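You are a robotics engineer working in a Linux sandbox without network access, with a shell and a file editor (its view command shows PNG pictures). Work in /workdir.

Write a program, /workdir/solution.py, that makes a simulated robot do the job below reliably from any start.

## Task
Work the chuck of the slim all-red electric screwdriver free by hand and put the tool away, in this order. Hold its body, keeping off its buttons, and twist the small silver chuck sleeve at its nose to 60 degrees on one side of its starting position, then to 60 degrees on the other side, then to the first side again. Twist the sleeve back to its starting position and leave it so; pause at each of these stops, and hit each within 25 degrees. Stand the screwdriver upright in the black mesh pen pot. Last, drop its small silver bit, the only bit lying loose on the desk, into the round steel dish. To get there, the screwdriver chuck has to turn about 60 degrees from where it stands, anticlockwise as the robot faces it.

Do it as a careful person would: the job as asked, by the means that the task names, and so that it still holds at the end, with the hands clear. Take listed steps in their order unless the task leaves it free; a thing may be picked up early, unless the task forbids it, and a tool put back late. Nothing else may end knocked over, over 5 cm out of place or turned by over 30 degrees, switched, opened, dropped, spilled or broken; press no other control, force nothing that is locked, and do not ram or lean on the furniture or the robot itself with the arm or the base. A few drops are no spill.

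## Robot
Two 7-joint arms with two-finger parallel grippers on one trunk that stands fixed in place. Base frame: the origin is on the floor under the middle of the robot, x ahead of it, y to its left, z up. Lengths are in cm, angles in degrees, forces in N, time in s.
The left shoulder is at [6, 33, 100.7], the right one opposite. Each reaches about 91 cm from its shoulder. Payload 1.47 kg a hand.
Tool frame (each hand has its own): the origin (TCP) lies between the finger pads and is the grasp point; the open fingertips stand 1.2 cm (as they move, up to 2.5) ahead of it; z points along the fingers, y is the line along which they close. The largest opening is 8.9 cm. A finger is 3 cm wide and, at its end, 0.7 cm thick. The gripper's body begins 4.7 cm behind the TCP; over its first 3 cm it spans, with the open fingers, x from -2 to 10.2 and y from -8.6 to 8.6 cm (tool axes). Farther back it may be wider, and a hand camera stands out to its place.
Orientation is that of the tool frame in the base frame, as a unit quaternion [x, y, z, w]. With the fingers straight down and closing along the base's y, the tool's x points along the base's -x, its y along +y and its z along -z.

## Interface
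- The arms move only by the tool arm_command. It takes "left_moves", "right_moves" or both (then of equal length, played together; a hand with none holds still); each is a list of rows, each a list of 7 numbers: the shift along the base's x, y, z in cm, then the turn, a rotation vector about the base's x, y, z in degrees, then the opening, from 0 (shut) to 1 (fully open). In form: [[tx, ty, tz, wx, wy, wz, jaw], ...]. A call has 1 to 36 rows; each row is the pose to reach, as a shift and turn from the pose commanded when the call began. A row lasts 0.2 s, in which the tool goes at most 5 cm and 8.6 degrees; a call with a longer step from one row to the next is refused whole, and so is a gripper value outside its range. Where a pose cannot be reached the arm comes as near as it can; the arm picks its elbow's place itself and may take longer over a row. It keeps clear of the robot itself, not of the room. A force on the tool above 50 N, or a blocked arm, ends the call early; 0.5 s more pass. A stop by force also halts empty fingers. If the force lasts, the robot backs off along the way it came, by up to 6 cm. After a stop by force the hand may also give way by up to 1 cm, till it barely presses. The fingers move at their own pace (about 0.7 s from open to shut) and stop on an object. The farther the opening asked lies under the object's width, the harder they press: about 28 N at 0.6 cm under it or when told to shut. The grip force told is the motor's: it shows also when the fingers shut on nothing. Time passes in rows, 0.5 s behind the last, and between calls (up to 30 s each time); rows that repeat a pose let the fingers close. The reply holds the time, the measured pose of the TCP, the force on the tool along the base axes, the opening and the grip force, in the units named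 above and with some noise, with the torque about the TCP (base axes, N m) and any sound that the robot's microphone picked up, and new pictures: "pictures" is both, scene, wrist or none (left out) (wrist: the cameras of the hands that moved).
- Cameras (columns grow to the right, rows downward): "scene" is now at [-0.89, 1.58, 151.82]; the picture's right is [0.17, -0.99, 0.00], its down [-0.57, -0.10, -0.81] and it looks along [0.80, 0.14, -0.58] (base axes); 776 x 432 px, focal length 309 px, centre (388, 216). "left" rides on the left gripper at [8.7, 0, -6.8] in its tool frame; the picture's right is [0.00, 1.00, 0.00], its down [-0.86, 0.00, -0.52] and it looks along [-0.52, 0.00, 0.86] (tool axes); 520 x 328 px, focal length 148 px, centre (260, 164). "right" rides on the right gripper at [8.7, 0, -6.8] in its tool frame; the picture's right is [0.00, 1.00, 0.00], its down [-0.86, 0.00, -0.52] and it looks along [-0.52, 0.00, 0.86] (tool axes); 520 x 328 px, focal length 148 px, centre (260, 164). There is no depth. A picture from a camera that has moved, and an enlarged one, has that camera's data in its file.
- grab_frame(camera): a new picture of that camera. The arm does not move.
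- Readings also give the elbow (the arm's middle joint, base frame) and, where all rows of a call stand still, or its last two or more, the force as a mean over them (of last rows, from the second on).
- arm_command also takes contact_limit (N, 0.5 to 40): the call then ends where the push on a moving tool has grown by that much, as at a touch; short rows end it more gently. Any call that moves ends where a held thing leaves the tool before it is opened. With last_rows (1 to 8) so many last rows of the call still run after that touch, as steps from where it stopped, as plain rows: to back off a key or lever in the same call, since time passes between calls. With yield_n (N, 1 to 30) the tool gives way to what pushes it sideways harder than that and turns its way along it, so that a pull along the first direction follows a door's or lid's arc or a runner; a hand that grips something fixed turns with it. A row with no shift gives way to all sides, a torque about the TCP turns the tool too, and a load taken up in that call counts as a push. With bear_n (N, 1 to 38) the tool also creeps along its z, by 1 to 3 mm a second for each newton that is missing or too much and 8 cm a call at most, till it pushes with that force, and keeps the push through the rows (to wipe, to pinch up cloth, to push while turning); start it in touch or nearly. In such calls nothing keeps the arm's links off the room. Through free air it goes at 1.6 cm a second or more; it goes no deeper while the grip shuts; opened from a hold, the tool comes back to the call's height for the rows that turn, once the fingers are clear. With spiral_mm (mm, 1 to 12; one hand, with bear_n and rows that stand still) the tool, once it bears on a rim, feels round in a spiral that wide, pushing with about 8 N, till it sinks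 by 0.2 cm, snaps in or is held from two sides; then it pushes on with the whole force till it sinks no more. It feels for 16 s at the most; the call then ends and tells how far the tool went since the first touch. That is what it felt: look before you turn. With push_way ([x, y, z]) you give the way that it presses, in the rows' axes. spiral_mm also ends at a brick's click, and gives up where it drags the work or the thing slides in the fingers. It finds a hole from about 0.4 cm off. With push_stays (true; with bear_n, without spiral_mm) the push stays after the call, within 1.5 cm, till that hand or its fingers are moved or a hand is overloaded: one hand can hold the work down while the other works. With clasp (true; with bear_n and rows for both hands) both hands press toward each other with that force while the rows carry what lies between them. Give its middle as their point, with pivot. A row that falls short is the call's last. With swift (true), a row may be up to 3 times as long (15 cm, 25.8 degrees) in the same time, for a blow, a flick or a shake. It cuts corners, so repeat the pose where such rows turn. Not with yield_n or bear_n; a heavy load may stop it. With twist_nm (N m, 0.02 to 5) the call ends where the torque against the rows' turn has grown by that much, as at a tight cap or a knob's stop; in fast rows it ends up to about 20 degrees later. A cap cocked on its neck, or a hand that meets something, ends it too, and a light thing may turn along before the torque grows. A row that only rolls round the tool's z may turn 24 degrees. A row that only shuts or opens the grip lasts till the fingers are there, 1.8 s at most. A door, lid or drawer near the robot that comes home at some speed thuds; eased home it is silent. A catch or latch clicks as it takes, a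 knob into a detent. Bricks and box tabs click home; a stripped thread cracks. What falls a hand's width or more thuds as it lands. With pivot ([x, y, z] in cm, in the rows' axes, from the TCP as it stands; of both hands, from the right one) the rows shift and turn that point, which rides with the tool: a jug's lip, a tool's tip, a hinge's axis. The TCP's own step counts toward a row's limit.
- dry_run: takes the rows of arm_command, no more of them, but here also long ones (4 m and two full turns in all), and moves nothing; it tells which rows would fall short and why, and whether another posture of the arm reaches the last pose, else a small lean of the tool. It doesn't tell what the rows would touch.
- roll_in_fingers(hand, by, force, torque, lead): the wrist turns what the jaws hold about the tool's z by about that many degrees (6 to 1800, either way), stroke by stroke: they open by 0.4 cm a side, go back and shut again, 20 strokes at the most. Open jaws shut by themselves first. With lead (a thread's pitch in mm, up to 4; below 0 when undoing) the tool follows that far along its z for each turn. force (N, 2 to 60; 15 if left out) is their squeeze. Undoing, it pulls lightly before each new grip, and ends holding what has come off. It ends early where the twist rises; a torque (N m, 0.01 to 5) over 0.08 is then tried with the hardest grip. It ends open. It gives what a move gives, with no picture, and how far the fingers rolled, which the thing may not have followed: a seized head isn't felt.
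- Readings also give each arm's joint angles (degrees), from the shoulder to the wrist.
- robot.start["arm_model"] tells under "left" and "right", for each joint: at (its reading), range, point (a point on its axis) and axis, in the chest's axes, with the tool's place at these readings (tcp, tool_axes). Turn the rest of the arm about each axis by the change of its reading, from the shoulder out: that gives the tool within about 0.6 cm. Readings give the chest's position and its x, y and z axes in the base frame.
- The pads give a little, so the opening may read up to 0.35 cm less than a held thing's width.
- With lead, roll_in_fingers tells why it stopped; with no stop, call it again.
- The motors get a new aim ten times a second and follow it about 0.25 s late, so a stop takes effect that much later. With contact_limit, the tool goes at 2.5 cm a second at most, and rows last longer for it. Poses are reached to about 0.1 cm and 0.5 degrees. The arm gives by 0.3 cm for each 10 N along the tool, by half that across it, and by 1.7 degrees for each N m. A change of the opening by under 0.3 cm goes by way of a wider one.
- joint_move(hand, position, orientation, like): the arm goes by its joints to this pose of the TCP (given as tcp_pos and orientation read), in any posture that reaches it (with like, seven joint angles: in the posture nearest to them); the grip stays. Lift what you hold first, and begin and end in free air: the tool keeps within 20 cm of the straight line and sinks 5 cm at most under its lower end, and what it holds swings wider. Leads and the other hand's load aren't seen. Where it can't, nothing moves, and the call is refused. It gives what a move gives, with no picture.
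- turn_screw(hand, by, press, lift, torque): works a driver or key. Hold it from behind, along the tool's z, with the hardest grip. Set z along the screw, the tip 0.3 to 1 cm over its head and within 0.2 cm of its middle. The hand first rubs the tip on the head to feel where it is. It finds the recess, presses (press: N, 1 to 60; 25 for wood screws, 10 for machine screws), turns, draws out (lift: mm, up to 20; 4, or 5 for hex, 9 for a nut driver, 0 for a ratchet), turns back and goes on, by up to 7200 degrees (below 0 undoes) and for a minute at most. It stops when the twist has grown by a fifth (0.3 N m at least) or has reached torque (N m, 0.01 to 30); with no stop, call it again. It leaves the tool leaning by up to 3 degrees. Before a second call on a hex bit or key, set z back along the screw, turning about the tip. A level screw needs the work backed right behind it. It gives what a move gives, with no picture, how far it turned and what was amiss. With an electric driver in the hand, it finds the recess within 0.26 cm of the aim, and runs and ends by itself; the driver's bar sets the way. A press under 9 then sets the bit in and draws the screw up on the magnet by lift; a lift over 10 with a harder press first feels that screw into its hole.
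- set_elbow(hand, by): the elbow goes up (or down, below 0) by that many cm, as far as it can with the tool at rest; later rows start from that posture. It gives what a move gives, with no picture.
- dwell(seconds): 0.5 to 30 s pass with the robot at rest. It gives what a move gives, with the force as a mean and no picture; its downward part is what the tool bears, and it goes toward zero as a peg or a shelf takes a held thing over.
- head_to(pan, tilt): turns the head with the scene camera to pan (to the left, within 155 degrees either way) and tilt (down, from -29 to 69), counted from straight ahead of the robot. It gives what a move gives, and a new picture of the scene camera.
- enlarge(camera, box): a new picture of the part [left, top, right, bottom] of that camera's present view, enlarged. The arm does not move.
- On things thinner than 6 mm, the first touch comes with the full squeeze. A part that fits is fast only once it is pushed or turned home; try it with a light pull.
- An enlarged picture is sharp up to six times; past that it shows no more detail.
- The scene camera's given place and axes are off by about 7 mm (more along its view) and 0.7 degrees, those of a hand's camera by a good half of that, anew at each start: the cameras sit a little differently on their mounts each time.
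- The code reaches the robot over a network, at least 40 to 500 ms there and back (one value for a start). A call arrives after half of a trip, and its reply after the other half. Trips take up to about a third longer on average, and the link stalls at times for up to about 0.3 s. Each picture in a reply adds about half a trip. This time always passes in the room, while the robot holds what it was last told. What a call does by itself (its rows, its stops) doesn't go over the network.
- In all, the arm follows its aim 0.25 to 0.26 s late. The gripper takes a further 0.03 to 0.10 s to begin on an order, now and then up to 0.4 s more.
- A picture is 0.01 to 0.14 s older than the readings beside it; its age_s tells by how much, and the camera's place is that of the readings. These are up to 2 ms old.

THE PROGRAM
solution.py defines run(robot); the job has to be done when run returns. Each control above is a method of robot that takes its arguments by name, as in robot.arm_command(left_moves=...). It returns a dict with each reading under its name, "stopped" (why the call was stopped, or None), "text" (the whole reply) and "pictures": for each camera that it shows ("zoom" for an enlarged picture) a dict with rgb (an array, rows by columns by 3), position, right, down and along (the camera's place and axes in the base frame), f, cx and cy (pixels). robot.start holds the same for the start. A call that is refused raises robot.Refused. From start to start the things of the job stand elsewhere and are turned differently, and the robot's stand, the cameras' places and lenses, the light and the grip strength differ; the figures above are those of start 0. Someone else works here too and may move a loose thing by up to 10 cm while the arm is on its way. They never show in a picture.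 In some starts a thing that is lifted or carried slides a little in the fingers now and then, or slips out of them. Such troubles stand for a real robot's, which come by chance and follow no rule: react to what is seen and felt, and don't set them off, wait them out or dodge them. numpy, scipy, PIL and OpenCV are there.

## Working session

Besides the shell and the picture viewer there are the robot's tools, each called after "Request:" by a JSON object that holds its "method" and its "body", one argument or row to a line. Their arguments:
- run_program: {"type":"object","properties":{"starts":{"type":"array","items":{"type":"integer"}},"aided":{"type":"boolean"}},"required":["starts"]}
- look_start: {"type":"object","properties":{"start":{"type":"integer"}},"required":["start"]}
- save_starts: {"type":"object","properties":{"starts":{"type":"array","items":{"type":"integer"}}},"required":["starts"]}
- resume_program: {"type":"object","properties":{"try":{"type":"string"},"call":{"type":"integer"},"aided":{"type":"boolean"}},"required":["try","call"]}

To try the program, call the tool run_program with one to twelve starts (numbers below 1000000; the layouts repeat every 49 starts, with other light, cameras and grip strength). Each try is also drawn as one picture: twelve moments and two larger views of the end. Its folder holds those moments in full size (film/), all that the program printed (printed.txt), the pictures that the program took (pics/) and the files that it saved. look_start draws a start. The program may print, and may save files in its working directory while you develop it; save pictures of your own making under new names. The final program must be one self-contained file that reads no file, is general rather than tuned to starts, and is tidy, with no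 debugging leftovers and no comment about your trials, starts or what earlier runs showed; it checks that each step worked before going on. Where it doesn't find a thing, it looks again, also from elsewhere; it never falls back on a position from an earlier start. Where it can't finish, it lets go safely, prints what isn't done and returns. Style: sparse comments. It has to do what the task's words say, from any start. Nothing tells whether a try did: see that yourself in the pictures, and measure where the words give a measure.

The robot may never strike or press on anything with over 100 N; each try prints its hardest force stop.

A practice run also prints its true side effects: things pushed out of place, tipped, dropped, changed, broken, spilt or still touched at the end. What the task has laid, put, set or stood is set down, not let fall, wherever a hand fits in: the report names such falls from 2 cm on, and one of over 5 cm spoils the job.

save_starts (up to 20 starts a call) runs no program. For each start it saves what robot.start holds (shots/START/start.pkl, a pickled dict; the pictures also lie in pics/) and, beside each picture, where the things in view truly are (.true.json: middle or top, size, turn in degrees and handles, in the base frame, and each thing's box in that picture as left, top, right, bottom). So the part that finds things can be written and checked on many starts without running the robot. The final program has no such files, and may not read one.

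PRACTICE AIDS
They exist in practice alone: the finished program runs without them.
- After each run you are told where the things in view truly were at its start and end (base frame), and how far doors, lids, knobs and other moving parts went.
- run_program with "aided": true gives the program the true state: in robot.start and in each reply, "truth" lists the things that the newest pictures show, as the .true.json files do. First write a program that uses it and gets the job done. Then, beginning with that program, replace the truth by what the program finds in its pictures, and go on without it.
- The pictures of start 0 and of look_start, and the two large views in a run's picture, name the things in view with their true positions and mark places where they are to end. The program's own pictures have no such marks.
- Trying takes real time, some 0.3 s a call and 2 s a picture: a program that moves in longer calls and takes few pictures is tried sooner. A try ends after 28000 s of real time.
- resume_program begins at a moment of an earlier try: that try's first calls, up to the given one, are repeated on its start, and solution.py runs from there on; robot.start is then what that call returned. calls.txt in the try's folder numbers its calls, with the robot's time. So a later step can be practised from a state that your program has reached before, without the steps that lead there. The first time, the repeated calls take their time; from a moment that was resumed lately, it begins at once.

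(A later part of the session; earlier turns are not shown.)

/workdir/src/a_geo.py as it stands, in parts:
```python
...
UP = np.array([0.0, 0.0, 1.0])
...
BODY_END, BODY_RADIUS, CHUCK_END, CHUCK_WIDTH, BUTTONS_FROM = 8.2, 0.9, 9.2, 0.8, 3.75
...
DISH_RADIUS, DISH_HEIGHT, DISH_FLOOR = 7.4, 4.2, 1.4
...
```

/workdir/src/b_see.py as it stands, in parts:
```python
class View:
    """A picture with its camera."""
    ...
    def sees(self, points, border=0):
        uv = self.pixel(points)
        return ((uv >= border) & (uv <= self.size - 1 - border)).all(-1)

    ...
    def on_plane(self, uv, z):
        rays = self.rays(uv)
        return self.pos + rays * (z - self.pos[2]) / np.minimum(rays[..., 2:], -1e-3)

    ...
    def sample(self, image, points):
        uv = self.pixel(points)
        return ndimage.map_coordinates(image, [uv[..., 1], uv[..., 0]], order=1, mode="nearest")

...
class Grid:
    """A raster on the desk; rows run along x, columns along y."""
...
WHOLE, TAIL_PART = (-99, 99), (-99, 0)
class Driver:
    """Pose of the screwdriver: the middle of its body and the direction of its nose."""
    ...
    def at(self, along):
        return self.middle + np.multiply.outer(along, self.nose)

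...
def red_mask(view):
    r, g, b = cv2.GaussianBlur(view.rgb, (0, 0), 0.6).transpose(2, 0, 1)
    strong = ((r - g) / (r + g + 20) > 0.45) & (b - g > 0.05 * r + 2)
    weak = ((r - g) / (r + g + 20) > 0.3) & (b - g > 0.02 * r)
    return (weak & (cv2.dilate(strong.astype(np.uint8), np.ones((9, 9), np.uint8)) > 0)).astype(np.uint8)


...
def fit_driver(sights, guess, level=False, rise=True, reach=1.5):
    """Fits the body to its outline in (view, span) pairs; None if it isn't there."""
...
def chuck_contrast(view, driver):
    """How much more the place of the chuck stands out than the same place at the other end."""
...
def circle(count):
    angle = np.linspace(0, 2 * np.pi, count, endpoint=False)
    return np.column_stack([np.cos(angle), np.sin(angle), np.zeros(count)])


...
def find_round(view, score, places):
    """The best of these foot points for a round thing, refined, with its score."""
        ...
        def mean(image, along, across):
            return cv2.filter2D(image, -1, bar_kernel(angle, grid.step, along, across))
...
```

```bash
cd /workdir && cat src/b_see.py
```

```text
class View:
    """A picture with its camera."""

    def __init__(self, picture, position=None, axes=None):
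        self.rgb = np.asarray(picture["rgb"])[..., :3].astype(np.float32)
        self.pos = np.array(picture["position"] if position is None else position, float)
        self.axes = np.array([picture[k] for k in ("right", "down", "along")]) if axes is None else axes
        self.f = picture["f"]
        self.centre = np.array([picture["cx"], picture["cy"]]) - 0.5
        self.size = np.array(self.rgb.shape[1::-1])
        self.light = np.log(self.rgb.mean(2) + 10)

    def pixel(self, points):
        d = (np.asarray(points) - self.pos) @ self.axes.T
        return self.centre + self.f * d[..., :2] / np.maximum(d[..., 2:], 1e-3)

    def sees(self, points, border=0):
        uv = self.pixel(points)
        return ((uv >= border) & (uv <= self.size - 1 - border)).all(-1)

    def rays(self, uv):
        xy = (np.asarray(uv, float) - self.centre) / self.f
        return unit(xy @ self.axes[:2] + self.axes[2])

    def on_plane(self, uv, z):
        rays = self.rays(uv)
        return self.pos + rays * (z - self.pos[2]) / np.minimum(rays[..., 2:], -1e-3)

    def scale(self, point):
        """Pixels per cm at a point."""
        return self.f / max((point - self.pos) @ self.axes[2], 1e-3)

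    def sample(self, image, points):
        uv = self.pixel(points)
        return ndimage.map_coordinates(image, [uv[..., 1], uv[..., 0]], order=1, mode="nearest")

    def plan(self, image, grid, z):
        """The image as seen from straight above on the level z, and where that is in view."""
        points = grid.points(z)
        uv = self.pixel(points).astype(np.float32)
        blur = 0.35 * grid.step * self.scale(points.mean((0, 1)))
        if blur > 0.5:
            image = cv2.GaussianBlur(image, (0, 0), min(blur, 3))
        return cv2.remap(image, uv[..., 0], uv[..., 1], cv2.INTER_LINEAR, None, cv2.BORDER_REPLICATE), self.sees(points)


class Grid:
    """A raster on the desk; rows run along x, columns along y."""

    def __init__(self, low, high, step):
        self.step = step
        self.x, self.y = (np.arange(low[i], high[i] + step, step) for i in (0, 1))

    @classmethod
    def around(cls, point, reach, step):
        return cls(np.asarray(point)[:2] - reach, np.asarray(point)[:2] + reach, step)

    def points(self, z):
        return np.stack([*np.meshgrid(self.x, self.y, indexing="ij"), np.full((len(self.x), len(self.y)), z)], -1)

    def lookup(self, image, points):
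        at = [(points[..., 0] - self.x[0]) / self.step, (points[..., 1] - self.y[0]) / self.step]
        return ndimage.map_coordinates(image, at, order=1)


def refine(cost, start, step):
    start = np.asarray(start, float)
    simplex = start + np.vstack([np.zeros(len(start)), np.eye(len(start)) * step])
    found = optimize.minimize(cost, start, method="Nelder-Mead", options=dict(initial_simplex=simplex, xatol=0.005, fatol=1e-4))
    return found.x, found.fun


def mount_shift(view, tcp, tool, width):
    """How far a hand camera sits from its given place (tool axes), judged by the open fingers' outline."""
    edges = (((1.5, 0.3, 1.18), (1.5, 0.78, 1.18), (0, 0, 1), 8), ((1.2, 0.085, 1.155), (-1.1, 0.085, 1.155), (0, -1, 0), 10),
             ((-1.47, 0.085, 0.8), (-1.47, 0.085, -2.0), (0, -1, 0), 12), ((1.5, 0.88, 1.1), (1.5, 0.88, -0.2), (0, 1, 0), 8))
    points = np.vstack([(np.linspace(a, b, n) + [0, width / 2, 0]) * [1, s, 1] for s in (1, -1) for a, b, _, n in edges])
    normals = np.vstack([np.tile(np.multiply(out, [1, s, 1]), (n, 1)) for s in (1, -1) for _, _, out, n in edges])
    image = cv2.GaussianBlur(np.log(view.rgb.max(2) + 12), (0, 0), 0.7)

    def contrast(shift, gap):
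        outer, inner = (view.sample(image, (points + g * normals - shift[..., None, :]) @ tool.T + tcp) for g in (gap, -gap))
        return np.tanh((outer - inner) / 0.8).mean(-1)

    steps = np.arange(-1.2, 1.21, 0.1)
    shifts = np.stack(np.meshgrid(steps, steps, steps * 1.4), -1).reshape(-1, 3)
    shift, cost = refine(lambda s: -contrast(s, 0.04), shifts[np.argmax(contrast(shifts, 0.12))], 0.06)
    return shift, -cost


WHOLE, TAIL_PART = (-99, 99), (-99, 0)


class Driver:
    """Pose of the screwdriver: the middle of its body and the direction of its nose."""

    def __init__(self, middle, nose):
        self.middle, self.nose = np.array(middle, float), unit(nose)

    def at(self, along):
        return self.middle + np.multiply.outer(along, self.nose)

    def in_tool(self, pos, rot):
        return Driver((self.middle - pos) @ rot, self.nose @ rot)

    def in_room(self, pos, rot):
        return Driver(pos + rot @ self.middle, rot @ self.nose)

    def differs(self, other):
        ends = np.array([-BODY_END, BODY_END])
        return np.linalg.norm(self.at(ends) - other.at(ends), axis=1).max()

    def across(self):
        return frame(self.nose, np.eye(3)[np.argmin(np.abs(self.nose))])[:, :2].T

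    def surface(self, across):
        angle = np.linspace(0, 2 * np.pi, 28, endpoint=False)
        ring = np.column_stack([np.cos(angle), np.sin(angle)]) @ (across - np.outer(across @ self.nose, self.nose))
        return np.vstack([self.at(s) + r * unit(ring) for s, r in BODY_PROFILE])

    def passing(self, origin, rays):
        """Where along the axis each ray passes, and how far from it."""
        d, c = self.middle - origin, rays @ self.nose
        along = ((rays @ d) * c - d @ self.nose) / np.maximum(1 - c * c, 1e-6)
        return along, np.linalg.norm(np.cross(self.at(along) - origin, rays), axis=-1)


def red_mask(view):
    r, g, b = cv2.GaussianBlur(view.rgb, (0, 0), 0.6).transpose(2, 0, 1)
    strong = ((r - g) / (r + g + 20) > 0.45) & (b - g > 0.05 * r + 2)
    weak = ((r - g) / (r + g + 20) > 0.3) & (b - g > 0.02 * r)
    return (weak & (cv2.dilate(strong.astype(np.uint8), np.ones((9, 9), np.uint8)) > 0)).astype(np.uint8)


def outline_gap(hull, uv):
    """Signed distance of pixels from a convex outline, positive outside."""
    edge = np.roll(hull, -1, 0) - hull
    normal = np.column_stack([edge[:, 1], -edge[:, 0]]) / (np.linalg.norm(edge, axis=1, keepdims=True) + 1e-9)
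    return (uv @ normal.T - (hull * normal).sum(1)).max(1)


def hull_of(uv):
    return uv[cv2.convexHull(uv.astype(np.float32), returnPoints=False)[:, 0]]


def red_outline(view, guess, reach, span):
    """Outline pixels of the red body near a guess, within a span of its length."""
    contours, _ = cv2.findContours(red_mask(view), cv2.RETR_EXTERNAL, cv2.CHAIN_APPROX_NONE)
    kept = []
    for contour in contours:
        uv = contour[:, 0].astype(float)
        along, gap = guess.passing(view.pos, view.rays(uv))
        near = (gap < BODY_RADIUS + reach) & (np.abs(along) < BODY_END + reach + 3)
        if len(uv) > 12 and near.mean() > 0.5:
            kept.append(uv[near])
    if not kept:
        return np.empty((0, 2))
    uv = np.vstack(kept)
    along, _ = guess.passing(view.pos, view.rays(uv))
    good = (outline_gap(hull_of(uv), uv) > -1.5) & (along > span[0]) & (along < span[1])
    uv = uv[good & ((uv > 1) & (uv < view.size - 2)).all(1)]
    return uv[:: max(1, len(uv) // 250)]


def fit_driver(sights, guess, level=False, rise=True, reach=1.5):
    """Fits the body to its outline in (view, span) pairs; None if it isn't there."""
    outlines = [red_outline(view, guess, reach, span) for view, span in sights]
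    if min(map(len, outlines)) < 25:
        return None
    across = guess.across()
    shifts = np.eye(3)[: 3 if rise else 2]
    swings = np.cross(UP, guess.nose)[None] if level else across

    def pose(v):
        return Driver(guess.middle + v[: len(shifts)] @ shifts, guess.nose + v[len(shifts):] @ swings / BODY_END)

    def misfit(v):
        surface = pose(v).surface(across)
        gaps = [(outline_gap(hull_of(view.pixel(surface)), uv) + 0.5) / view.scale(guess.middle) for (view, _), uv in zip(sights, outlines)]
        return np.concatenate([*gaps, 0.02 * v])

    v = np.zeros(len(shifts) + len(swings))
    for softness in (1.0, 0.2, 0.06):
        v = optimize.least_squares(misfit, v, loss="cauchy", f_scale=softness, max_nfev=25,
                                   jac=lambda v: optimize.approx_fprime(v, misfit, 0.01)).x
    coarsest = min(view.scale(guess.middle) for view, _ in sights)
    return pose(v) if np.percentile(np.abs(misfit(v)), 70) < 0.06 + 0.8 / coarsest else None


def chuck_contrast(view, driver):
    """How much more the place of the chuck stands out than the same place at the other end."""
    side = np.cross(UP, driver.nose)
    stands_out = []
    for sign in (1, -1):
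        axis = driver.at(sign * np.linspace(BODY_END + 0.45, CHUCK_END - 0.1, 4))[:, None]
        if not view.sees(axis).all():
            return 0.0
        grey = np.log(view.rgb[..., 1] + 10)
        chuck = view.sample(grey, axis + np.outer(np.linspace(-0.3, 0.3, 7), side))
        beside = view.sample(grey, axis + np.outer([-1.2, -0.8, 0.8, 1.2], side))
        stands_out.append(np.percentile(chuck, 80) - np.percentile(beside, 70))
    return stands_out[0] - stands_out[1]


def find_lying_driver(view, desk):
    """The screwdriver lying wholly in view, or None, and how plain it is which end is its nose."""
    mask = cv2.morphologyEx(red_mask(view), cv2.MORPH_CLOSE, np.ones((3, 3), np.uint8))
    count, labels, stats, _ = cv2.connectedComponentsWithStats(mask)
    for label in np.argsort(-stats[1:, cv2.CC_STAT_AREA])[:8] + 1:
        if stats[label, cv2.CC_STAT_AREA] < 25:
            break
        points = view.on_plane(np.argwhere(labels == label)[:, ::-1], desk + BODY_RADIUS)
        middle = points.mean(0)
        axes = np.linalg.svd(points - middle, full_matrices=False)[2]
        low, high = np.percentile((points - middle) @ axes.T, [0.3, 99.7], axis=0)
        length, width = (high - low)[:2]
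        if not (14.0 < length < 20.0 and 0.9 < width < 4.5 and np.hypot(*middle[:2]) < 120):
            continue
        guess = Driver(middle + axes[0] * (low[0] + high[0]) / 2, axes[0])
        driver = fit_driver([(view, WHOLE)], guess, level=True)
        if driver is None or abs(driver.middle[2] - guess.middle[2]) > 0.6 + 0.07 * (view.pos[2] - desk):
            continue
        contrast = chuck_contrast(view, driver)
        guess = Driver(driver.middle, driver.nose * (1 if contrast >= 0 else -1))
        return fit_driver([(view, WHOLE)], guess, level=True) or guess, abs(contrast)
    return None, 0.0


def circle(count):
    angle = np.linspace(0, 2 * np.pi, count, endpoint=False)
    return np.column_stack([np.cos(angle), np.sin(angle), np.zeros(count)])


def pot_score(view, places):
    """How well the two dark hoops of a pot show at these foot points."""
    ring, light = circle(40), view.light
    total = 0
    for height, weight in ((POT_HEIGHT - 0.35, 0.6), (0.4, 0.4)):
        middle = places[..., None, :] + height * UP
        hoop = middle + (POT_RADIUS - 0.08) * ring
        rays = unit(hoop - view.pos)
        normal = unit(np.cross(rays, np.cross(UP, ring)))
        half = 0.3 + 0.42 * np.abs(normal[..., 2:])
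        on, a, b = (view.sample(light, hoop + k * half * normal) for k in (0, 1, -1))
        dark = np.tanh((0.7 * np.minimum(a, b) + 0.3 * np.maximum(a, b) - on) / 0.3)
        total = total + weight * (dark * view.sees(hoop)).mean(-1)
    return total


def dish_score(view, places):
    """How well the edges of a dish's rim and floor show at these foot points."""
    ring, light = circle(48), view.light
    total = 0
    for height, radius, weight in ((DISH_HEIGHT - 0.05, DISH_RADIUS - 0.1, 0.65), (DISH_FLOOR, 6.2, 0.35)):
        edge = places[..., None, :] + height * UP + radius * ring
        on, a, b, c, d = (view.sample(light, edge + step) for step in
                          (0, 0.35 * ring, -0.35 * ring, 0.35 * np.cross(UP, ring), -0.35 * np.cross(UP, ring)))
        sharp = np.abs(a - on) + np.abs(b - on) - np.abs(c - on) - np.abs(d - on)
        total = total + weight * (np.tanh(sharp / 0.3) * view.sees(edge)).mean(-1)
    return total


def find_round(view, score, places):
    """The best of these foot points for a round thing, refined, with its score."""
    places = places[view.sees(places + 4 * UP)]
    if not len(places):
        return None, 0.0
    values = np.concatenate([score(view, part) for part in np.array_split(places, 1 + len(places) // 3000)])
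    found = [refine(lambda v: -score(view, np.array([*v, p[2]])), p[:2], 0.2) for p in places[np.argsort(-values)[:4]]]
    xy, cost = min(found, key=lambda f: f[1])
    return np.array([*xy, places[0, 2]]), -cost


def bar_kernel(angle, step, along, across):
    half = int(2.6 / step)
    x, y = np.mgrid[-half: half + 1, -half: half + 1] * step
    u, v = x * np.cos(angle) + y * np.sin(angle), y * np.cos(angle) - x * np.sin(angle)
    inside = [np.clip((size / 2 - np.abs(w - middle)) / step + 0.5, 0, 1) for w, (middle, size) in ((u, along), (v, across))]
    kernel = inside[0] * inside[1]
    return (kernel / kernel.sum()).astype(np.float32)


def bare_desk(view, grid, desk, near):
    """Where the plain grey desk top shows, going by its looks around a point on it."""
    rgb, seen = view.plan(view.rgb, grid, desk)
    logs = cv2.GaussianBlur(np.log(rgb + 10), (0, 0), 0.7)
    light = logs.mean(2)
    tint = logs - light[..., None]
    rough = cv2.blur(np.abs(light - cv2.blur(light, (5, 5))), (3, 3))
    smooth = seen & (rough < 0.05) & (np.linalg.norm(tint, axis=2) < 0.35)
    around = smooth & (np.linalg.norm(grid.points(desk) - near, axis=-1) < 11)
    if around.sum() < 20:
        return np.zeros_like(seen)
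    brighter = light - np.median(light[around])
    plain = smooth & (np.linalg.norm(tint - np.median(tint[around], 0), axis=2) < 0.14) & (brighter < 0.6) & (brighter > -0.7)
    labels, _ = ndimage.label(ndimage.binary_opening(plain, iterations=2))
    return (labels > 0) & np.isin(labels, labels[around])


def find_bits(view, grid, level, count=4):
    """Short bright bars on the level, the likeliest first, as (score, middle, direction)."""
    light, seen = view.plan(view.light, grid, level + BIT_WIDTH / 2)
    coarse = cv2.resize(light, None, fx=0.25, fy=0.25, interpolation=cv2.INTER_AREA)
    ground = ndimage.median_filter(coarse, 2 * int(0.3 / grid.step) + 1)
    relief = light - cv2.resize(ground, light.shape[::-1], interpolation=cv2.INTER_LINEAR)
    bright = np.clip(relief, 0, None)
    marked = np.minimum(bright + 0.5 * np.clip(-relief, 0, None), 0.7)
    angles = np.radians(np.arange(0, 180, 10))
    scores = []
    for angle in angles:
        def mean(image, along, across):
            return cv2.filter2D(image, -1, bar_kernel(angle, grid.step, along, across))
        bar = np.min([mean(marked, (u, 0.85), (0, BIT_WIDTH)) for u in (-0.85, 0, 0.85)], 0)
        beyond = np.max([mean(bright, (u, 0.7), (0, 0.7)) for u in (-2.1, 2.1)], 0)
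        beside = np.max([mean(bright, (0, BIT_LENGTH), (v, 0.6)) for v in (-0.8, 0.8)], 0)
        scores.append(0.5 * bar + 0.5 * mean(np.minimum(bright, 0.7), (0, 2.6), (0, BIT_WIDTH)) - 1.5 * beyond - 2 * beside)
    best = np.max(scores, 0) * (cv2.erode(seen.astype(np.uint8), np.ones((3, 3), np.uint8), iterations=int(2 / grid.step)) > 0)
    points, found = grid.points(level + BIT_WIDTH / 2), []
    for _ in range(count):
        at = np.unravel_index(np.argmax(best), best.shape)
        angle = angles[np.argmax([s[at] for s in scores])]
        found.append((float(best[at]), points[at], heading(np.degrees(angle))))
        best[np.linalg.norm(points - points[at], axis=-1) < 2.5] = 0
    return found
```

```bash
cd /workdir && cat src/c_body.py; cat t_b.py; cat mont.py
```

```text
class Setback(Exception):
    """A step went wrong and has to be begun anew."""


class Body:
    """Moves the arms and takes pictures; knows what stands in the way."""

    def __init__(self, robot):
        self.robot = robot
        self.state = dict(robot.start)
        chest = np.array(self.state["chest position"])
        self.arms = {h: Arm(self.state["arm_model"][h], chest) for h in HANDS}
        self.jaw = {h: 1.0 for h in HANDS}
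        self.held = {h: None for h in HANDS}
        self.desk = USUAL_DESK_HEIGHT
        self.obstacles = {}
        self.scene = View(self.state["pictures"]["scene"])
        self.scene_shift = np.zeros(3)
        self.mounts = {}
        for hand in HANDS:
            view, (pos, rot) = View(self.state["pictures"][hand]), self.pose(hand)
            self.mounts[hand] = ((view.pos - pos) @ rot, view.axes @ rot, view)

    def call(self, name, **arguments):
        reply = getattr(self.robot, name)(**arguments)
        self.state.update(reply)
        return reply

    def pose(self, hand):
        return np.array(self.state[hand + "_tcp_pos"]), Rotation.from_quat(self.state[hand + "_orientation"]).as_matrix()

    def joints(self, hand):
        return np.array(self.state[hand + "_joint angles"])

    def width(self, hand):
        return self.state[hand + "_width"]

    def force(self, hand):
        return np.array(self.state[hand + "_force"])

    def wait(self, seconds):
        self.call("dwell", seconds=seconds)

    def grip(self, hand, width):
        self.jaw[hand] = min(width / FULL_OPENING, 1.0)
        self.call("arm_command", **{hand + "_moves": [[0.0] * 6 + [self.jaw[hand]]] * 2})
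        return self.width(hand)

    def line(self, hand, pos, rot=None, step=2.5, swing=6.0, touch=None):
        """Moves the tool straight; True if it was stopped on the way."""
        while True:
            here, facing = self.pose(hand)
            move = np.append(pos - here, np.zeros(3) if rot is None else turn_between(facing, rot))
            count = int(max(np.linalg.norm(move[:3]) / step, np.linalg.norm(move[3:]) / swing)) + 1
            rows = [(move * (i + 1) / count).tolist() + [self.jaw[hand]] for i in range(min(count, 36))]
            guard = {} if touch is None else {"contact_limit": touch}
            if self.call("arm_command", **{hand + "_moves": rows}, **guard)["stopped"]:
                return True
            if count <= 36 or np.linalg.norm(self.pose(hand)[0] - here) < 1:
                return False

    def nudge(self, hand, shift, **how):
        return self.line(hand, self.pose(hand)[0] + shift, **how)

    def settle(self, hand, pos, rot, within=0.1, **how):
        """A straight move whose small miss is taken out afterwards."""
        for _ in range(3):
            if self.line(hand, pos, rot, **how):
                return True
            here, facing = self.pose(hand)
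            if np.linalg.norm(here - pos) < within and np.linalg.norm(turn_between(facing, rot)) < 8 * within:
                break
        return False

    def balls(self, hand):
        centres, radii, kinds = self.arms[hand].balls(self.joints(hand), self.width(hand), self.held[hand])
        return centres[0], radii, kinds

    def clearance(self, hand, q, width=None, held=None, skip=(), other=True, low=1.5):
        """Least free space around the arm in each posture; fingers and load may come to low over the desk."""
        centres, radii, kinds = self.arms[hand].balls(q, self.width(hand) if width is None else width, held or self.held[hand])
        small, moving = kinds <= HELD, kinds <= LINK
        gaps = [centres[..., 2] - radii - self.desk + np.where(small, 1.5 - low, -2.0)]
        for name, (foot, radius, height) in self.obstacles.items():
            gap = pillar_gap(centres, foot, radius, height) - radii
            gaps.append((gap + 1.2 if name == "bit" else gap)[:, ~small if name in skip else moving])
        gaps.append(pillar_gap(centres[:, moving], np.array([-3.0, 0, 0]), 5, 165) - radii[moving])
        for arm in self.arms.values():
            gaps.append(pillar_gap(centres[:, moving], arm.shoulder * [1, 1, 0], 8, arm.shoulder[2]) - radii[moving])
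        own, upper = kinds <= HAND, kinds == UPPER
        gaps.append(ball_gap(centres[:, own], radii[own], centres[:, upper], radii[upper])[:, None])
        if other:
            others, sizes, _ = self.balls(OTHER[hand])
            gaps.append(ball_gap(centres, radii, others[None], sizes)[:, None])
        return np.concatenate(gaps, 1).min(1)

    def effort(self, hand, q, start=None):
        """A cost of going to each posture and of working in it."""
        arm = self.arms[hand]
        way = np.abs(q - (self.joints(hand) if start is None else start)) @ [1, 1, 1, 0.5, 0.7, 0.5, 0.25]
        cramped = np.clip(25 - arm.slack(q), 0, None) + np.clip(55 - q[:, 3], 0, None) + 0.3 * np.clip(np.abs(q[:, 4]) - 100, 0, None)
        return 0.01 * way + 0.1 * cramped

    def route(self, hand, goal):
        """Postures to pass through on the way to goal, as low as is clear; None if there is no way."""
        arm, start = self.arms[hand], self.joints(hand)
        ends = np.array([start, goal])
        places, turns = arm.forward(ends)[:2]
        at_ends = self.clearance(hand, ends)
        best = (-0.3, None)
        for lift, pieces in ((lift, pieces) for lift in (0, 4, 8, 13, 19, 27) for pieces in (1, 2, 4)):
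            raised = places.copy()
            raised[:, 2] = np.maximum(places[:, 2], places[:, 2].min() + lift)
            tops, good = arm.solve(raised, turns, ends, steps=20, settle=False)
            tops[~good] = arm.place(ends, raised)[~good]
            share = np.linspace(0, 1, pieces + 1)[1:-1, None]
            middle = arm.place(tops[0] + share * (tops[1] - tops[0]), raised[0] + share * (raised[1] - raised[0])) if pieces > 1 else []
            stops = np.array([start, tops[0], *middle, tops[1], goal])
            stops = stops[np.append(np.abs(np.diff(stops, axis=0)).max(1) > 1.5, True)]
            if len(stops) == 1:
                return stops
            path = np.stack([np.linspace(a, b, 16) for a, b in zip(stops, stops[1:])])
            tool = arm.forward(path.reshape(-1, 7))[0].reshape(-1, 16, 3)
            if np.linalg.norm(tool - np.linspace(tool[:, 0], tool[:, -1], 16, axis=1), axis=-1).max() > 7:
                continue
            away = np.linalg.norm(tool.reshape(-1, 1, 3) - places, axis=-1)
            wanted = np.minimum(2.5, (at_ends + 0.2 * away).min(1))
            spare = (self.clearance(hand, path.reshape(-1, 7)) - wanted).min()
            if spare > -0.15:
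                return stops[1:]
            best = max(best, (spare + 0.7, stops[1:]), key=lambda b: b[0])
        return best[1]

    def travel(self, hand, goal):
        stops = self.route(hand, goal)
        if stops is None:
            return False
        for q in stops:
            pos, rot = (v[0] for v in self.arms[hand].forward(q)[:2])
            try:
                reply = self.call("joint_move", hand=hand, position=pos.tolist(), like=q.tolist(),
                                  orientation=Rotation.from_matrix(rot).as_quat().tolist())
            except self.robot.Refused:
                return False
            if reply["stopped"]:
                raise Setback(f"the {hand} arm was stopped: {reply['stopped']}")
        return True

    def reach(self, hand, poses, costs=None, need=1.5):
        """Goes to the handiest of these (position, orientation) poses; its index, or None."""
        index, q = self.arms[hand].postures([p[0] for p in poses], [p[1] for p in poses])
        if not len(q):
            return None
        room = self.clearance(hand, q)
        cost = self.effort(hand, q) + 0.3 * np.clip(4 - room, 0, None) + (0 if costs is None else np.asarray(costs)[index])
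        for k in [k for k in np.argsort(cost) if room[k] >= need][:5]:
            if self.travel(hand, q[k]):
                return index[k]
        return None

    def park(self, hand):
        shoulder = self.arms[hand].shoulder
        side = np.sign(shoulder[1])
        poses = [(shoulder + [24, side * out, up], frame(-UP, heading(-100 * side))) for out, up in ((22, 7), (22, 14), (10, 14))]
        return self.reach(hand, poses, costs=[0, 2, 4]) is not None

    def camera(self, name):
        """The present place and axes of a camera, with its last picture."""
        if name == "scene":
            return self.scene
        (pos, rot), (offset, axes, view) = self.pose(name), self.mounts[name]
        view.pos, view.axes = pos + rot @ offset, axes @ rot.T
        return view

    def look(self, name, around=None):
        """A new picture, enlarged to the given points if there are any."""
        camera = self.camera(name)
        if around is None:
            picture = self.call("grab_frame", camera=name)["pictures"][name]
        else:
            uv = np.clip(camera.pixel(np.reshape(around, (-1, 3))), 0, camera.size)
            size = camera.size * np.clip((np.ptp(uv, axis=0) / camera.size).max(), 1 / 6, 1)
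            corner = np.clip((uv.min(0) + uv.max(0) - size) / 2, 0, camera.size - size)
            box = [int(v) for v in (*corner, *(corner + size))]
            picture = self.call("enlarge", camera=name, box=box)["pictures"]["zoom"]
        return View(picture, camera.pos, camera.axes)

    def face(self, point):
        way = point - self.scene.pos
        tilt = np.degrees(np.arctan2(-way[2], np.hypot(*way[:2])))
        picture = self.call("head_to", pan=float(np.clip(azimuth_of(way), -150, 150)), tilt=float(np.clip(tilt, 20, 68)))["pictures"]["scene"]
        self.scene = View(picture, picture["position"] + self.scene_shift)
        return self.scene

    def hidden(self, name, points):
        """Which points the robot itself hides from a camera."""
        origin = self.camera(name).pos
        centres, radii = (np.concatenate(v) for v in zip(*(self.balls(h)[:2] for h in HANDS)))
        distance = np.linalg.norm(points - origin, axis=-1, keepdims=True)
        along = ((points - origin) / distance) @ (centres - origin).T
        away = np.linalg.norm(centres - origin, axis=1)
        return ((along > 0) & (along < distance) & (away > 4) & (away ** 2 - along ** 2 < (0.9 * radii) ** 2)).any(-1)

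    def calibrate(self, hand):
        """Finds where the hand's camera really sits."""
        if self.width(hand) < FULL_OPENING - 0.2:
            self.grip(hand, FULL_OPENING)
        best = (None, 0)
        for _ in range(4):
            pos, rot = self.pose(hand)
            view = self.look(hand, pos + np.array([[1.5, -6.5, 2.5], [1.5, 6.5, 2.5], [-1.5, 0, -3]]) @ rot.T)
            best = max(best, mount_shift(view, pos, rot, self.width(hand)), key=lambda found: found[1])
            if best[1] > 0.45:
                break
            self.reach(hand, [(pos, turn(UP, angle) @ rot) for angle in (50, -50)])
        if best[1] < 0.25:
            raise Setback(f"the {hand} camera doesn't show the fingers")
        offset, axes, view = self.mounts[hand]
        self.mounts[hand] = (offset + best[0], axes, view)


def pillar_gap(points, foot, radius, height):
    out = np.linalg.norm(points[..., :2] - foot[:2], axis=-1) - radius
    over = points[..., 2] - foot[2] - height
    return np.hypot(np.maximum(out, 0), np.maximum(over, 0)) + np.minimum(np.maximum(out, over), 0)


def ball_gap(a, a_radii, b, b_radii):
    squares = (a * a).sum(-1)[:, :, None] + (b * b).sum(-1)[:, None] - 2 * a @ b.transpose(0, 2, 1)
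    return (np.sqrt(np.maximum(squares, 0)) - a_radii[:, None] - b_radii).min((1, 2))
import pickle,glob,time
exec(open('src/a_geo.py').read()+open('src/b_see.py').read()+open('src/c_body.py').read())
from mont import mont
np.set_printoptions(precision=2,suppress=True,linewidth=200)
ims=[]
for f in sorted(glob.glob('runs/00[78]*/log.pkl')):
    log,truth=pickle.load(open(f,'rb'))
    tag,k,p,st=[l for l in log if l[0]=='head'][0]
    v=View(p); g=Grid([10,-100],[110,90],0.5); c=np.array(truth['red electric screwdriver']['centre'])
    m=bare_desk(v,g,75,c); im=v.plan(v.rgb,g,75)[0][...,::-1].astype(np.uint8).copy()
    cs,_=cv2.findContours(m.astype(np.uint8),cv2.RETR_LIST,cv2.CHAIN_APPROX_NONE); cv2.drawContours(im,cs,-1,(0,255,0),1)
    ims.append(im[::-1,::-1].copy())
    d,cc=find_lying_driver(v,75); print(f,d.middle-c,cc)
mont(ims,'v/a.png',3,1.3)
class R: pass
r=R(); r.start=pickle.load(open('shots/25/start.pkl','rb')); b=Body(r)
im=r.start['pictures']['scene']['rgb'][...,::-1].copy(); im=cv2.resize(im,None,fx=2,fy=2)
for h in HANDS:
    for c,rad,k in zip(*b.balls(h)): cv2.circle(im,tuple((b.scene.pixel(c)*2).astype(int)),int(2*rad*b.scene.scale(c)),(0,200,0),1)
cv2.imwrite('v/b.png',im[:600])
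import sys,cv2,numpy as np
def mont(files,out,cols=3,scale=1.0,labels=None):
    ims=[cv2.imread(f) if isinstance(f,str) else f for f in files]
    ims=[cv2.resize(i,None,fx=scale,fy=scale,interpolation=cv2.INTER_AREA if scale<1 else cv2.INTER_CUBIC) for i in ims]
    h=max(i.shape[0] for i in ims); w=max(i.shape[1] for i in ims)
    rows=(len(ims)+cols-1)//cols
    M=np.zeros((rows*h,cols*w,3),np.uint8)
    for k,i in enumerate(ims):
        r,c=divmod(k,cols); M[r*h:r*h+i.shape[0],c*w:c*w+i.shape[1]]=i
        lab=labels[k] if labels else (files[k][-28:] if isinstance(files[k],str) else str(k))
        cv2.putText(M,str(lab),(c*w+3,r*h+14),cv2.FONT_HERSHEY_SIMPLEX,0.45,(0,255,255),1,cv2.LINE_AA)
    cv2.imwrite(out,M)
if __name__=='__main__':
    mont(sys.argv[4:],sys.argv[1],int(sys.argv[2]),float(sys.argv[3]))
```

```bash
cd /workdir && python3 - <<'EOF'
s=open('src/b_see.py').read()
a=s.index('def chuck_contrast'); b=s.index('def circle')
s=s[:a]+'''def chuck_contrast(view, driver, red):
    """How much more the place of the chuck stands out than the same place at the other end."""
    side = np.cross(UP, driver.nose)
    grey = np.log(view.rgb[..., 1] + 10)
    along = np.arange(BODY_END - 1.5, BODY_END + 1.5, 0.05)
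    stands_out = []
    for sign in (1, -1):
        end = along[0] + 0.05 * (view.sample(red.astype(np.float32), driver.at(sign * along)) > 0.5).sum()
        axis = driver.at(sign * (end + np.linspace(0.1, 0.8, 5)))[:, None]
        if not view.sees(axis).all():
            return 0.0
        chuck = view.sample(grey, axis + np.outer(np.linspace(-0.3, 0.3, 7), side))
        beside = view.sample(grey, axis + np.outer([-1.2, -0.8, 0.8, 1.2], side))
        stands_out.append(np.percentile(chuck, 80) - np.percentile(beside, 70))
    return stands_out[0] - stands_out[1]


def find_lying_driver(view, desk):
    """The screwdriver lying wholly in view, or None, and how plain it is which end is its nose."""
    red = cv2.morphologyEx(red_mask(view), cv2.MORPH_CLOSE, np.ones((3, 3), np.uint8))
    count, labels, stats, _ = cv2.connectedComponentsWithStats(red)
    for label in np.argsort(-stats[1:, cv2.CC_STAT_AREA])[:8] + 1:
        if stats[label, cv2.CC_STAT_AREA] < 25:
            break
        points = view.on_plane(np.argwhere(labels == label)[:, ::-1], desk + BODY_RADIUS)
        middle = points.mean(0)
        axes = np.linalg.svd(points - middle, full_matrices=False)[2]
        low, high = np.percentile((points - middle) @ axes.T, [0.3, 99.7], axis=0)
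        length, width = (high - low)[:2]
        if not (14.0 < length < 20.0 and 0.9 < width < 4.5 and np.hypot(*middle[:2]) < 120):
            continue
        close = view.pos[2] - desk < 40
        driver = fit_driver([(view, WHOLE)], Driver(middle + axes[0] * (low[0] + high[0]) / 2, axes[0]), level=True, rise=close)
        if driver is not None:
            contrast = chuck_contrast(view, driver, red)
            guess = Driver(driver.middle, driver.nose * (1 if contrast >= 0 else -1))
            return fit_driver([(view, WHOLE)], guess, level=True, rise=close) or guess, abs(contrast)
    return None, 0.0


'''+s[b:]
open('src/b_see.py','w').write(s)
EOF
cat > t_b2.py <<'EOF'
import pickle,glob,time
exec(open('src/a_geo.py').read()+open('src/b_see.py').read()+open('src/c_body.py').read())
np.set_printoptions(precision=2,suppress=True,linewidth=200)
for f in sorted(glob.glob('runs/00[78]*/log.pkl')):
    log,truth=pickle.load(open(f,'rb'))
    c=np.array(truth['red electric screwdriver']['centre']); ax=np.array(truth['screwdriver chuck']['axis']) if 'screwdriver chuck' in truth else np.zeros(3)
    out=[]
    for tag,k,p,st in log:
        if tag in('head','tile'):
            d,cc=find_lying_driver(View(p),75)
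            if d is not None: out.append('%s %s %.2f %.2f'%(tag,d.middle-c,cc,d.nose@ax))
    print(f[9:17],' | '.join(out[:3]))
print(truth['screwdriver chuck']); print(truth['red electric screwdriver']); print(list(truth))
EOF
python3 t_b2.py; python3 t_b.py >/dev/null
```

```text
start12/ head [-0.24 -0.3   0.  ] 1.04 1.00 | tile [-0.32 -0.31 -0.  ] 1.26 1.00 | tile [-0.33 -0.31 -0.  ] 1.21 1.00
start13/ head [ 0.34 -0.45  0.  ] 1.04 1.00 | tile [ 0.14 -0.29  0.  ] 0.00 1.00 | tile [ 0.24 -0.39  0.  ] 1.30 1.00
start47/ head [-1.17 -0.21  0.  ] 1.32 1.00 | tile [-1.08 -0.06 -0.  ] 0.00 -1.00 | tile [-1.07 -0.14 -0.  ] 1.32 1.00
start1/l head [-0.91 -0.43 -0.  ] 0.73 1.00 | tile [-0.95 -0.45 -0.  ] 0.00 1.00 | tile [-0.96 -0.48 -0.  ] 0.81 1.00
start19/ head [-0.46  1.16 -0.  ] 0.74 1.00 | tile [-0.33  0.83 -0.  ] 0.00 1.00 | tile [-0.35  0.86 -0.  ] 1.17 1.00
start20/ head [-2.65  0.27  0.  ] 0.97 1.00 | tile [-2.85 -0.12 -0.  ] 0.93 1.00
start21/ head [ 1.48  0.39 -0.  ] 1.12 1.00 | tile [ 1.58  0.43 -0.  ] 0.91 1.00 | tile [ 1.58  0.43 -0.  ] 0.94 1.00
start27/ head [ 1.43 -0.92 -0.  ] 0.79 1.00 | tile [ 1.38 -0.92 -0.  ] 0.88 1.00 | tile [ 1.37 -0.92 -0.  ] 0.78 1.00
start30/ head [-1.7   0.65 -0.  ] 0.85 1.00 | tile [-2.83  0.58 -0.  ] 0.87 1.00 | tile [-2.82  0.58 -0.  ] 0.90 1.00
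start33/ head [ 0.41  0.97 -0.  ] 1.13 1.00 | tile [ 0.38  0.94 -0.  ] 1.19 1.00 | tile [ 0.39  0.94 -0.  ] 1.19 1.00
start5/l head [ 1.86  0.68 -0.  ] 0.92 1.00 | tile [ 1.75  0.6  -0.  ] 1.08 1.00 | tile [ 1.75  0.61 -0.  ] 0.94 1.00
start9/l head [ 0.34  1.23 -0.  ] 1.05 1.00 | tile [ 0.31  1.2  -0.  ] 0.93 1.00 | tile [ 0.47  1.2  -0.  ] 0.93 1.00
{'name': 'screwdriver chuck', 'centre': [54.9, -7.9, 75.9], 'moves': 'turns', 'axis': [-1.0, 0.01, 0.0], 'pivot': [54.4, -7.9, 75.9], 'now': 0.0, 'shut_open': [0.0, 360.0]}
{'name': 'red electric screwdriver', 'centre': [63.6, -8.0, 75.9], 'size': [16.4, 1.8, 1.8], 'yaw': 180.0, 'tilt': 0, 'foot_top_z': [75.0, 76.8]}
['red electric screwdriver', 'steel parts dish', 'pen pot', 'screwdriver chuck', 'fitted cross bit']
```

View /workdir/v/a.png

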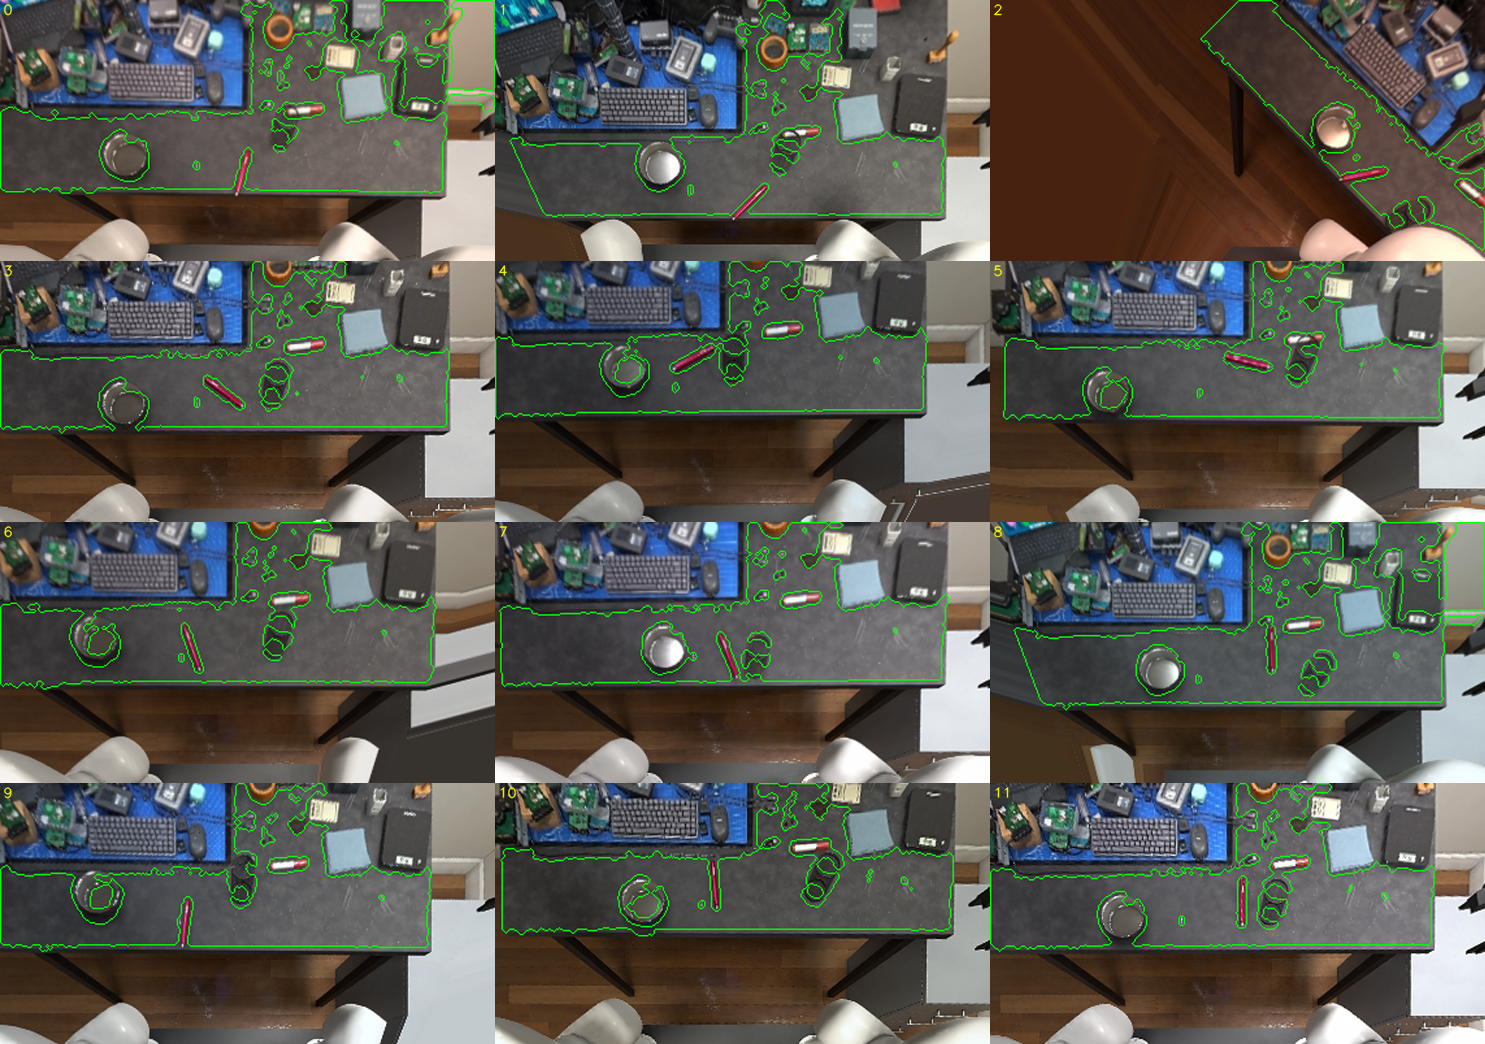

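View /workdir/v/b.png

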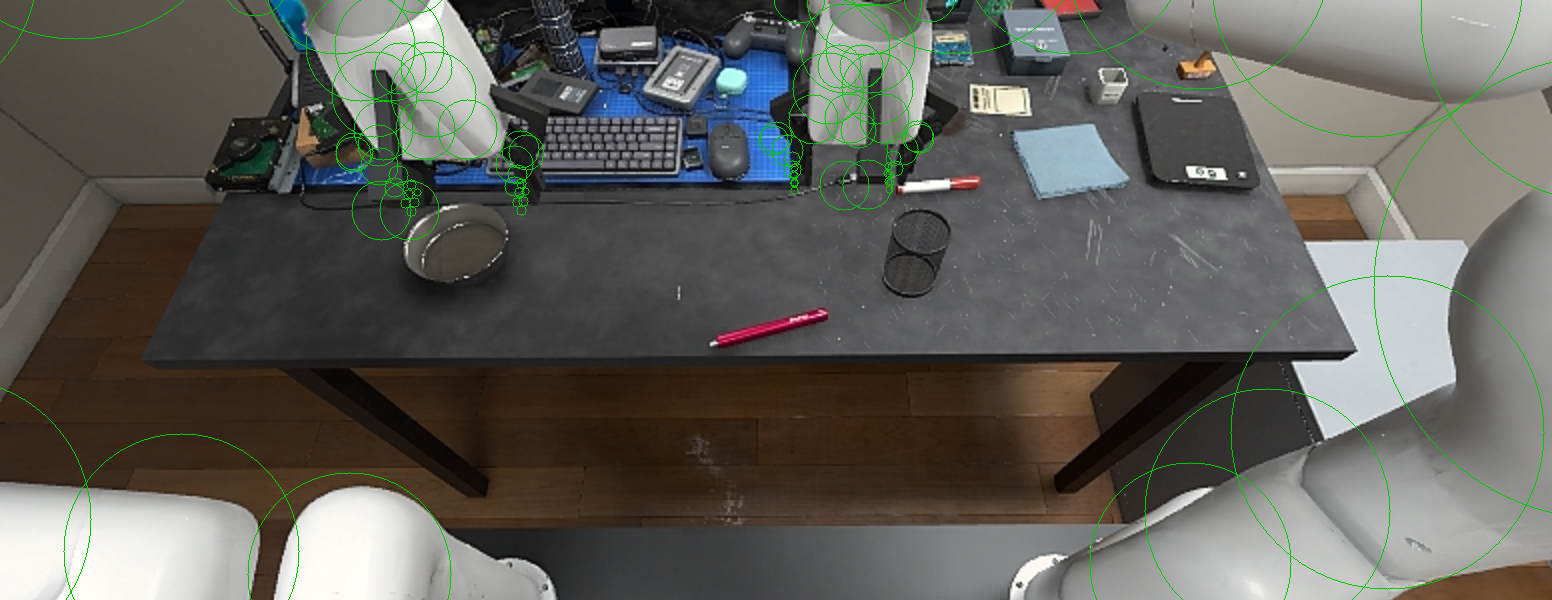

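```bash
cd /workdir && python3 - <<'EOF'
s=open('src/b_see.py').read()
s=s.replace('''    """How well the edges of a dish's rim and floor show at these foot points."""
    ring, light = circle(48), view.light
    total = 0
''','''    """How well the edges of a dish's rim and floor show at these foot points, with plain desk around."""
    ring, light = circle(48), view.light
    around = view.sample(light, places[..., None, :] + DISH_HEIGHT / 2 * UP + (DISH_RADIUS + 3) * ring)
    total = -0.5 * np.median(np.tanh(np.abs(np.diff(around)) / 0.3), axis=-1)
''')
open('src/b_see.py','w').write(s)
EOF
cat > t_d.py <<'EOF'
import pickle,glob,time
exec(open('src/a_geo.py').read()+open('src/b_see.py').read())
np.set_printoptions(precision=2,suppress=True,linewidth=200)
for f in sorted(glob.glob('runs/00[78]*/log.pkl')):
    log,truth=pickle.load(open(f,'rb'))
    out=[]
    for name,score in (('steel parts dish',dish_score),('pen pot',pot_score)):
        c=np.array(truth[name]['centre']); P=Grid([0,-90],[95,90],0.6).points(75).reshape(-1,3); P=P[np.hypot(P[:,0],P[:,1])<100]
        far=np.linalg.norm((P-c)[:,:2],axis=1)>6
        T=[];F=[]
        for tag,k,p,st in log:
            if tag in('head','tile'):
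                v=View(p)
                if v.sees(c+9*circle(8)).all(): T.append(find_round(v,score,P[~far])[1])
                F.append(find_round(v,score,P[far])[1])
        out.append('%s true %s false %.2f/%.2f'%(name[-4:],np.array(T[:3]),F[0],max(F[1:])))
    print(f[9:17],' | '.join(out))
EOF
time python3 t_d.py
```

```text
start12/ dish true [0.6 0.8] false 0.28/0.25 |  pot true [0.47] false 0.24/0.18
start13/ dish true [0.78 0.87] false 0.24/0.21 |  pot true [0.47] false 0.24/0.15
start47/ dish true [0.64 0.8 ] false 0.23/0.21 |  pot true [0.56 0.58] false 0.26/0.18
start1/l dish true [0.54 0.75] false 0.23/0.28 |  pot true [0.55 0.62] false 0.19/0.25
start19/ dish true [0.6  0.75] false 0.26/0.29 |  pot true [0.59 0.54] false 0.20/0.23
start20/ dish true [0.59] false 0.25/0.21 |  pot true [0.66 0.73] false 0.29/0.28
start21/ dish true [0.54 0.72] false 0.25/0.20 |  pot true [0.47 0.6 ] false 0.19/0.21
start27/ dish true [0.7  0.76] false 0.27/0.29 |  pot true [0.38 0.57] false 0.27/0.26
start30/ dish true [0.7] false 0.28/0.25 |  pot true [0.71 0.77] false 0.22/0.26
start33/ dish true [0.43 0.66] false 0.24/0.29 |  pot true [0.43 0.55] false 0.24/0.14Traceback (most recent call last):
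  File "/workdir/t_d.py", line 8, in <module>
    c=np.array(truth[name]['centre']); P=Grid([0,-90],[95,90],0.6).points(75).reshape(-1,3); P=P[np.hypot(P[:,0],P[:,1])<100]
               ~~~~~^^^^^^
KeyError: 'pen pot'

real	0m38.465s
user	0m35.084s
sys	0m3.542s
```

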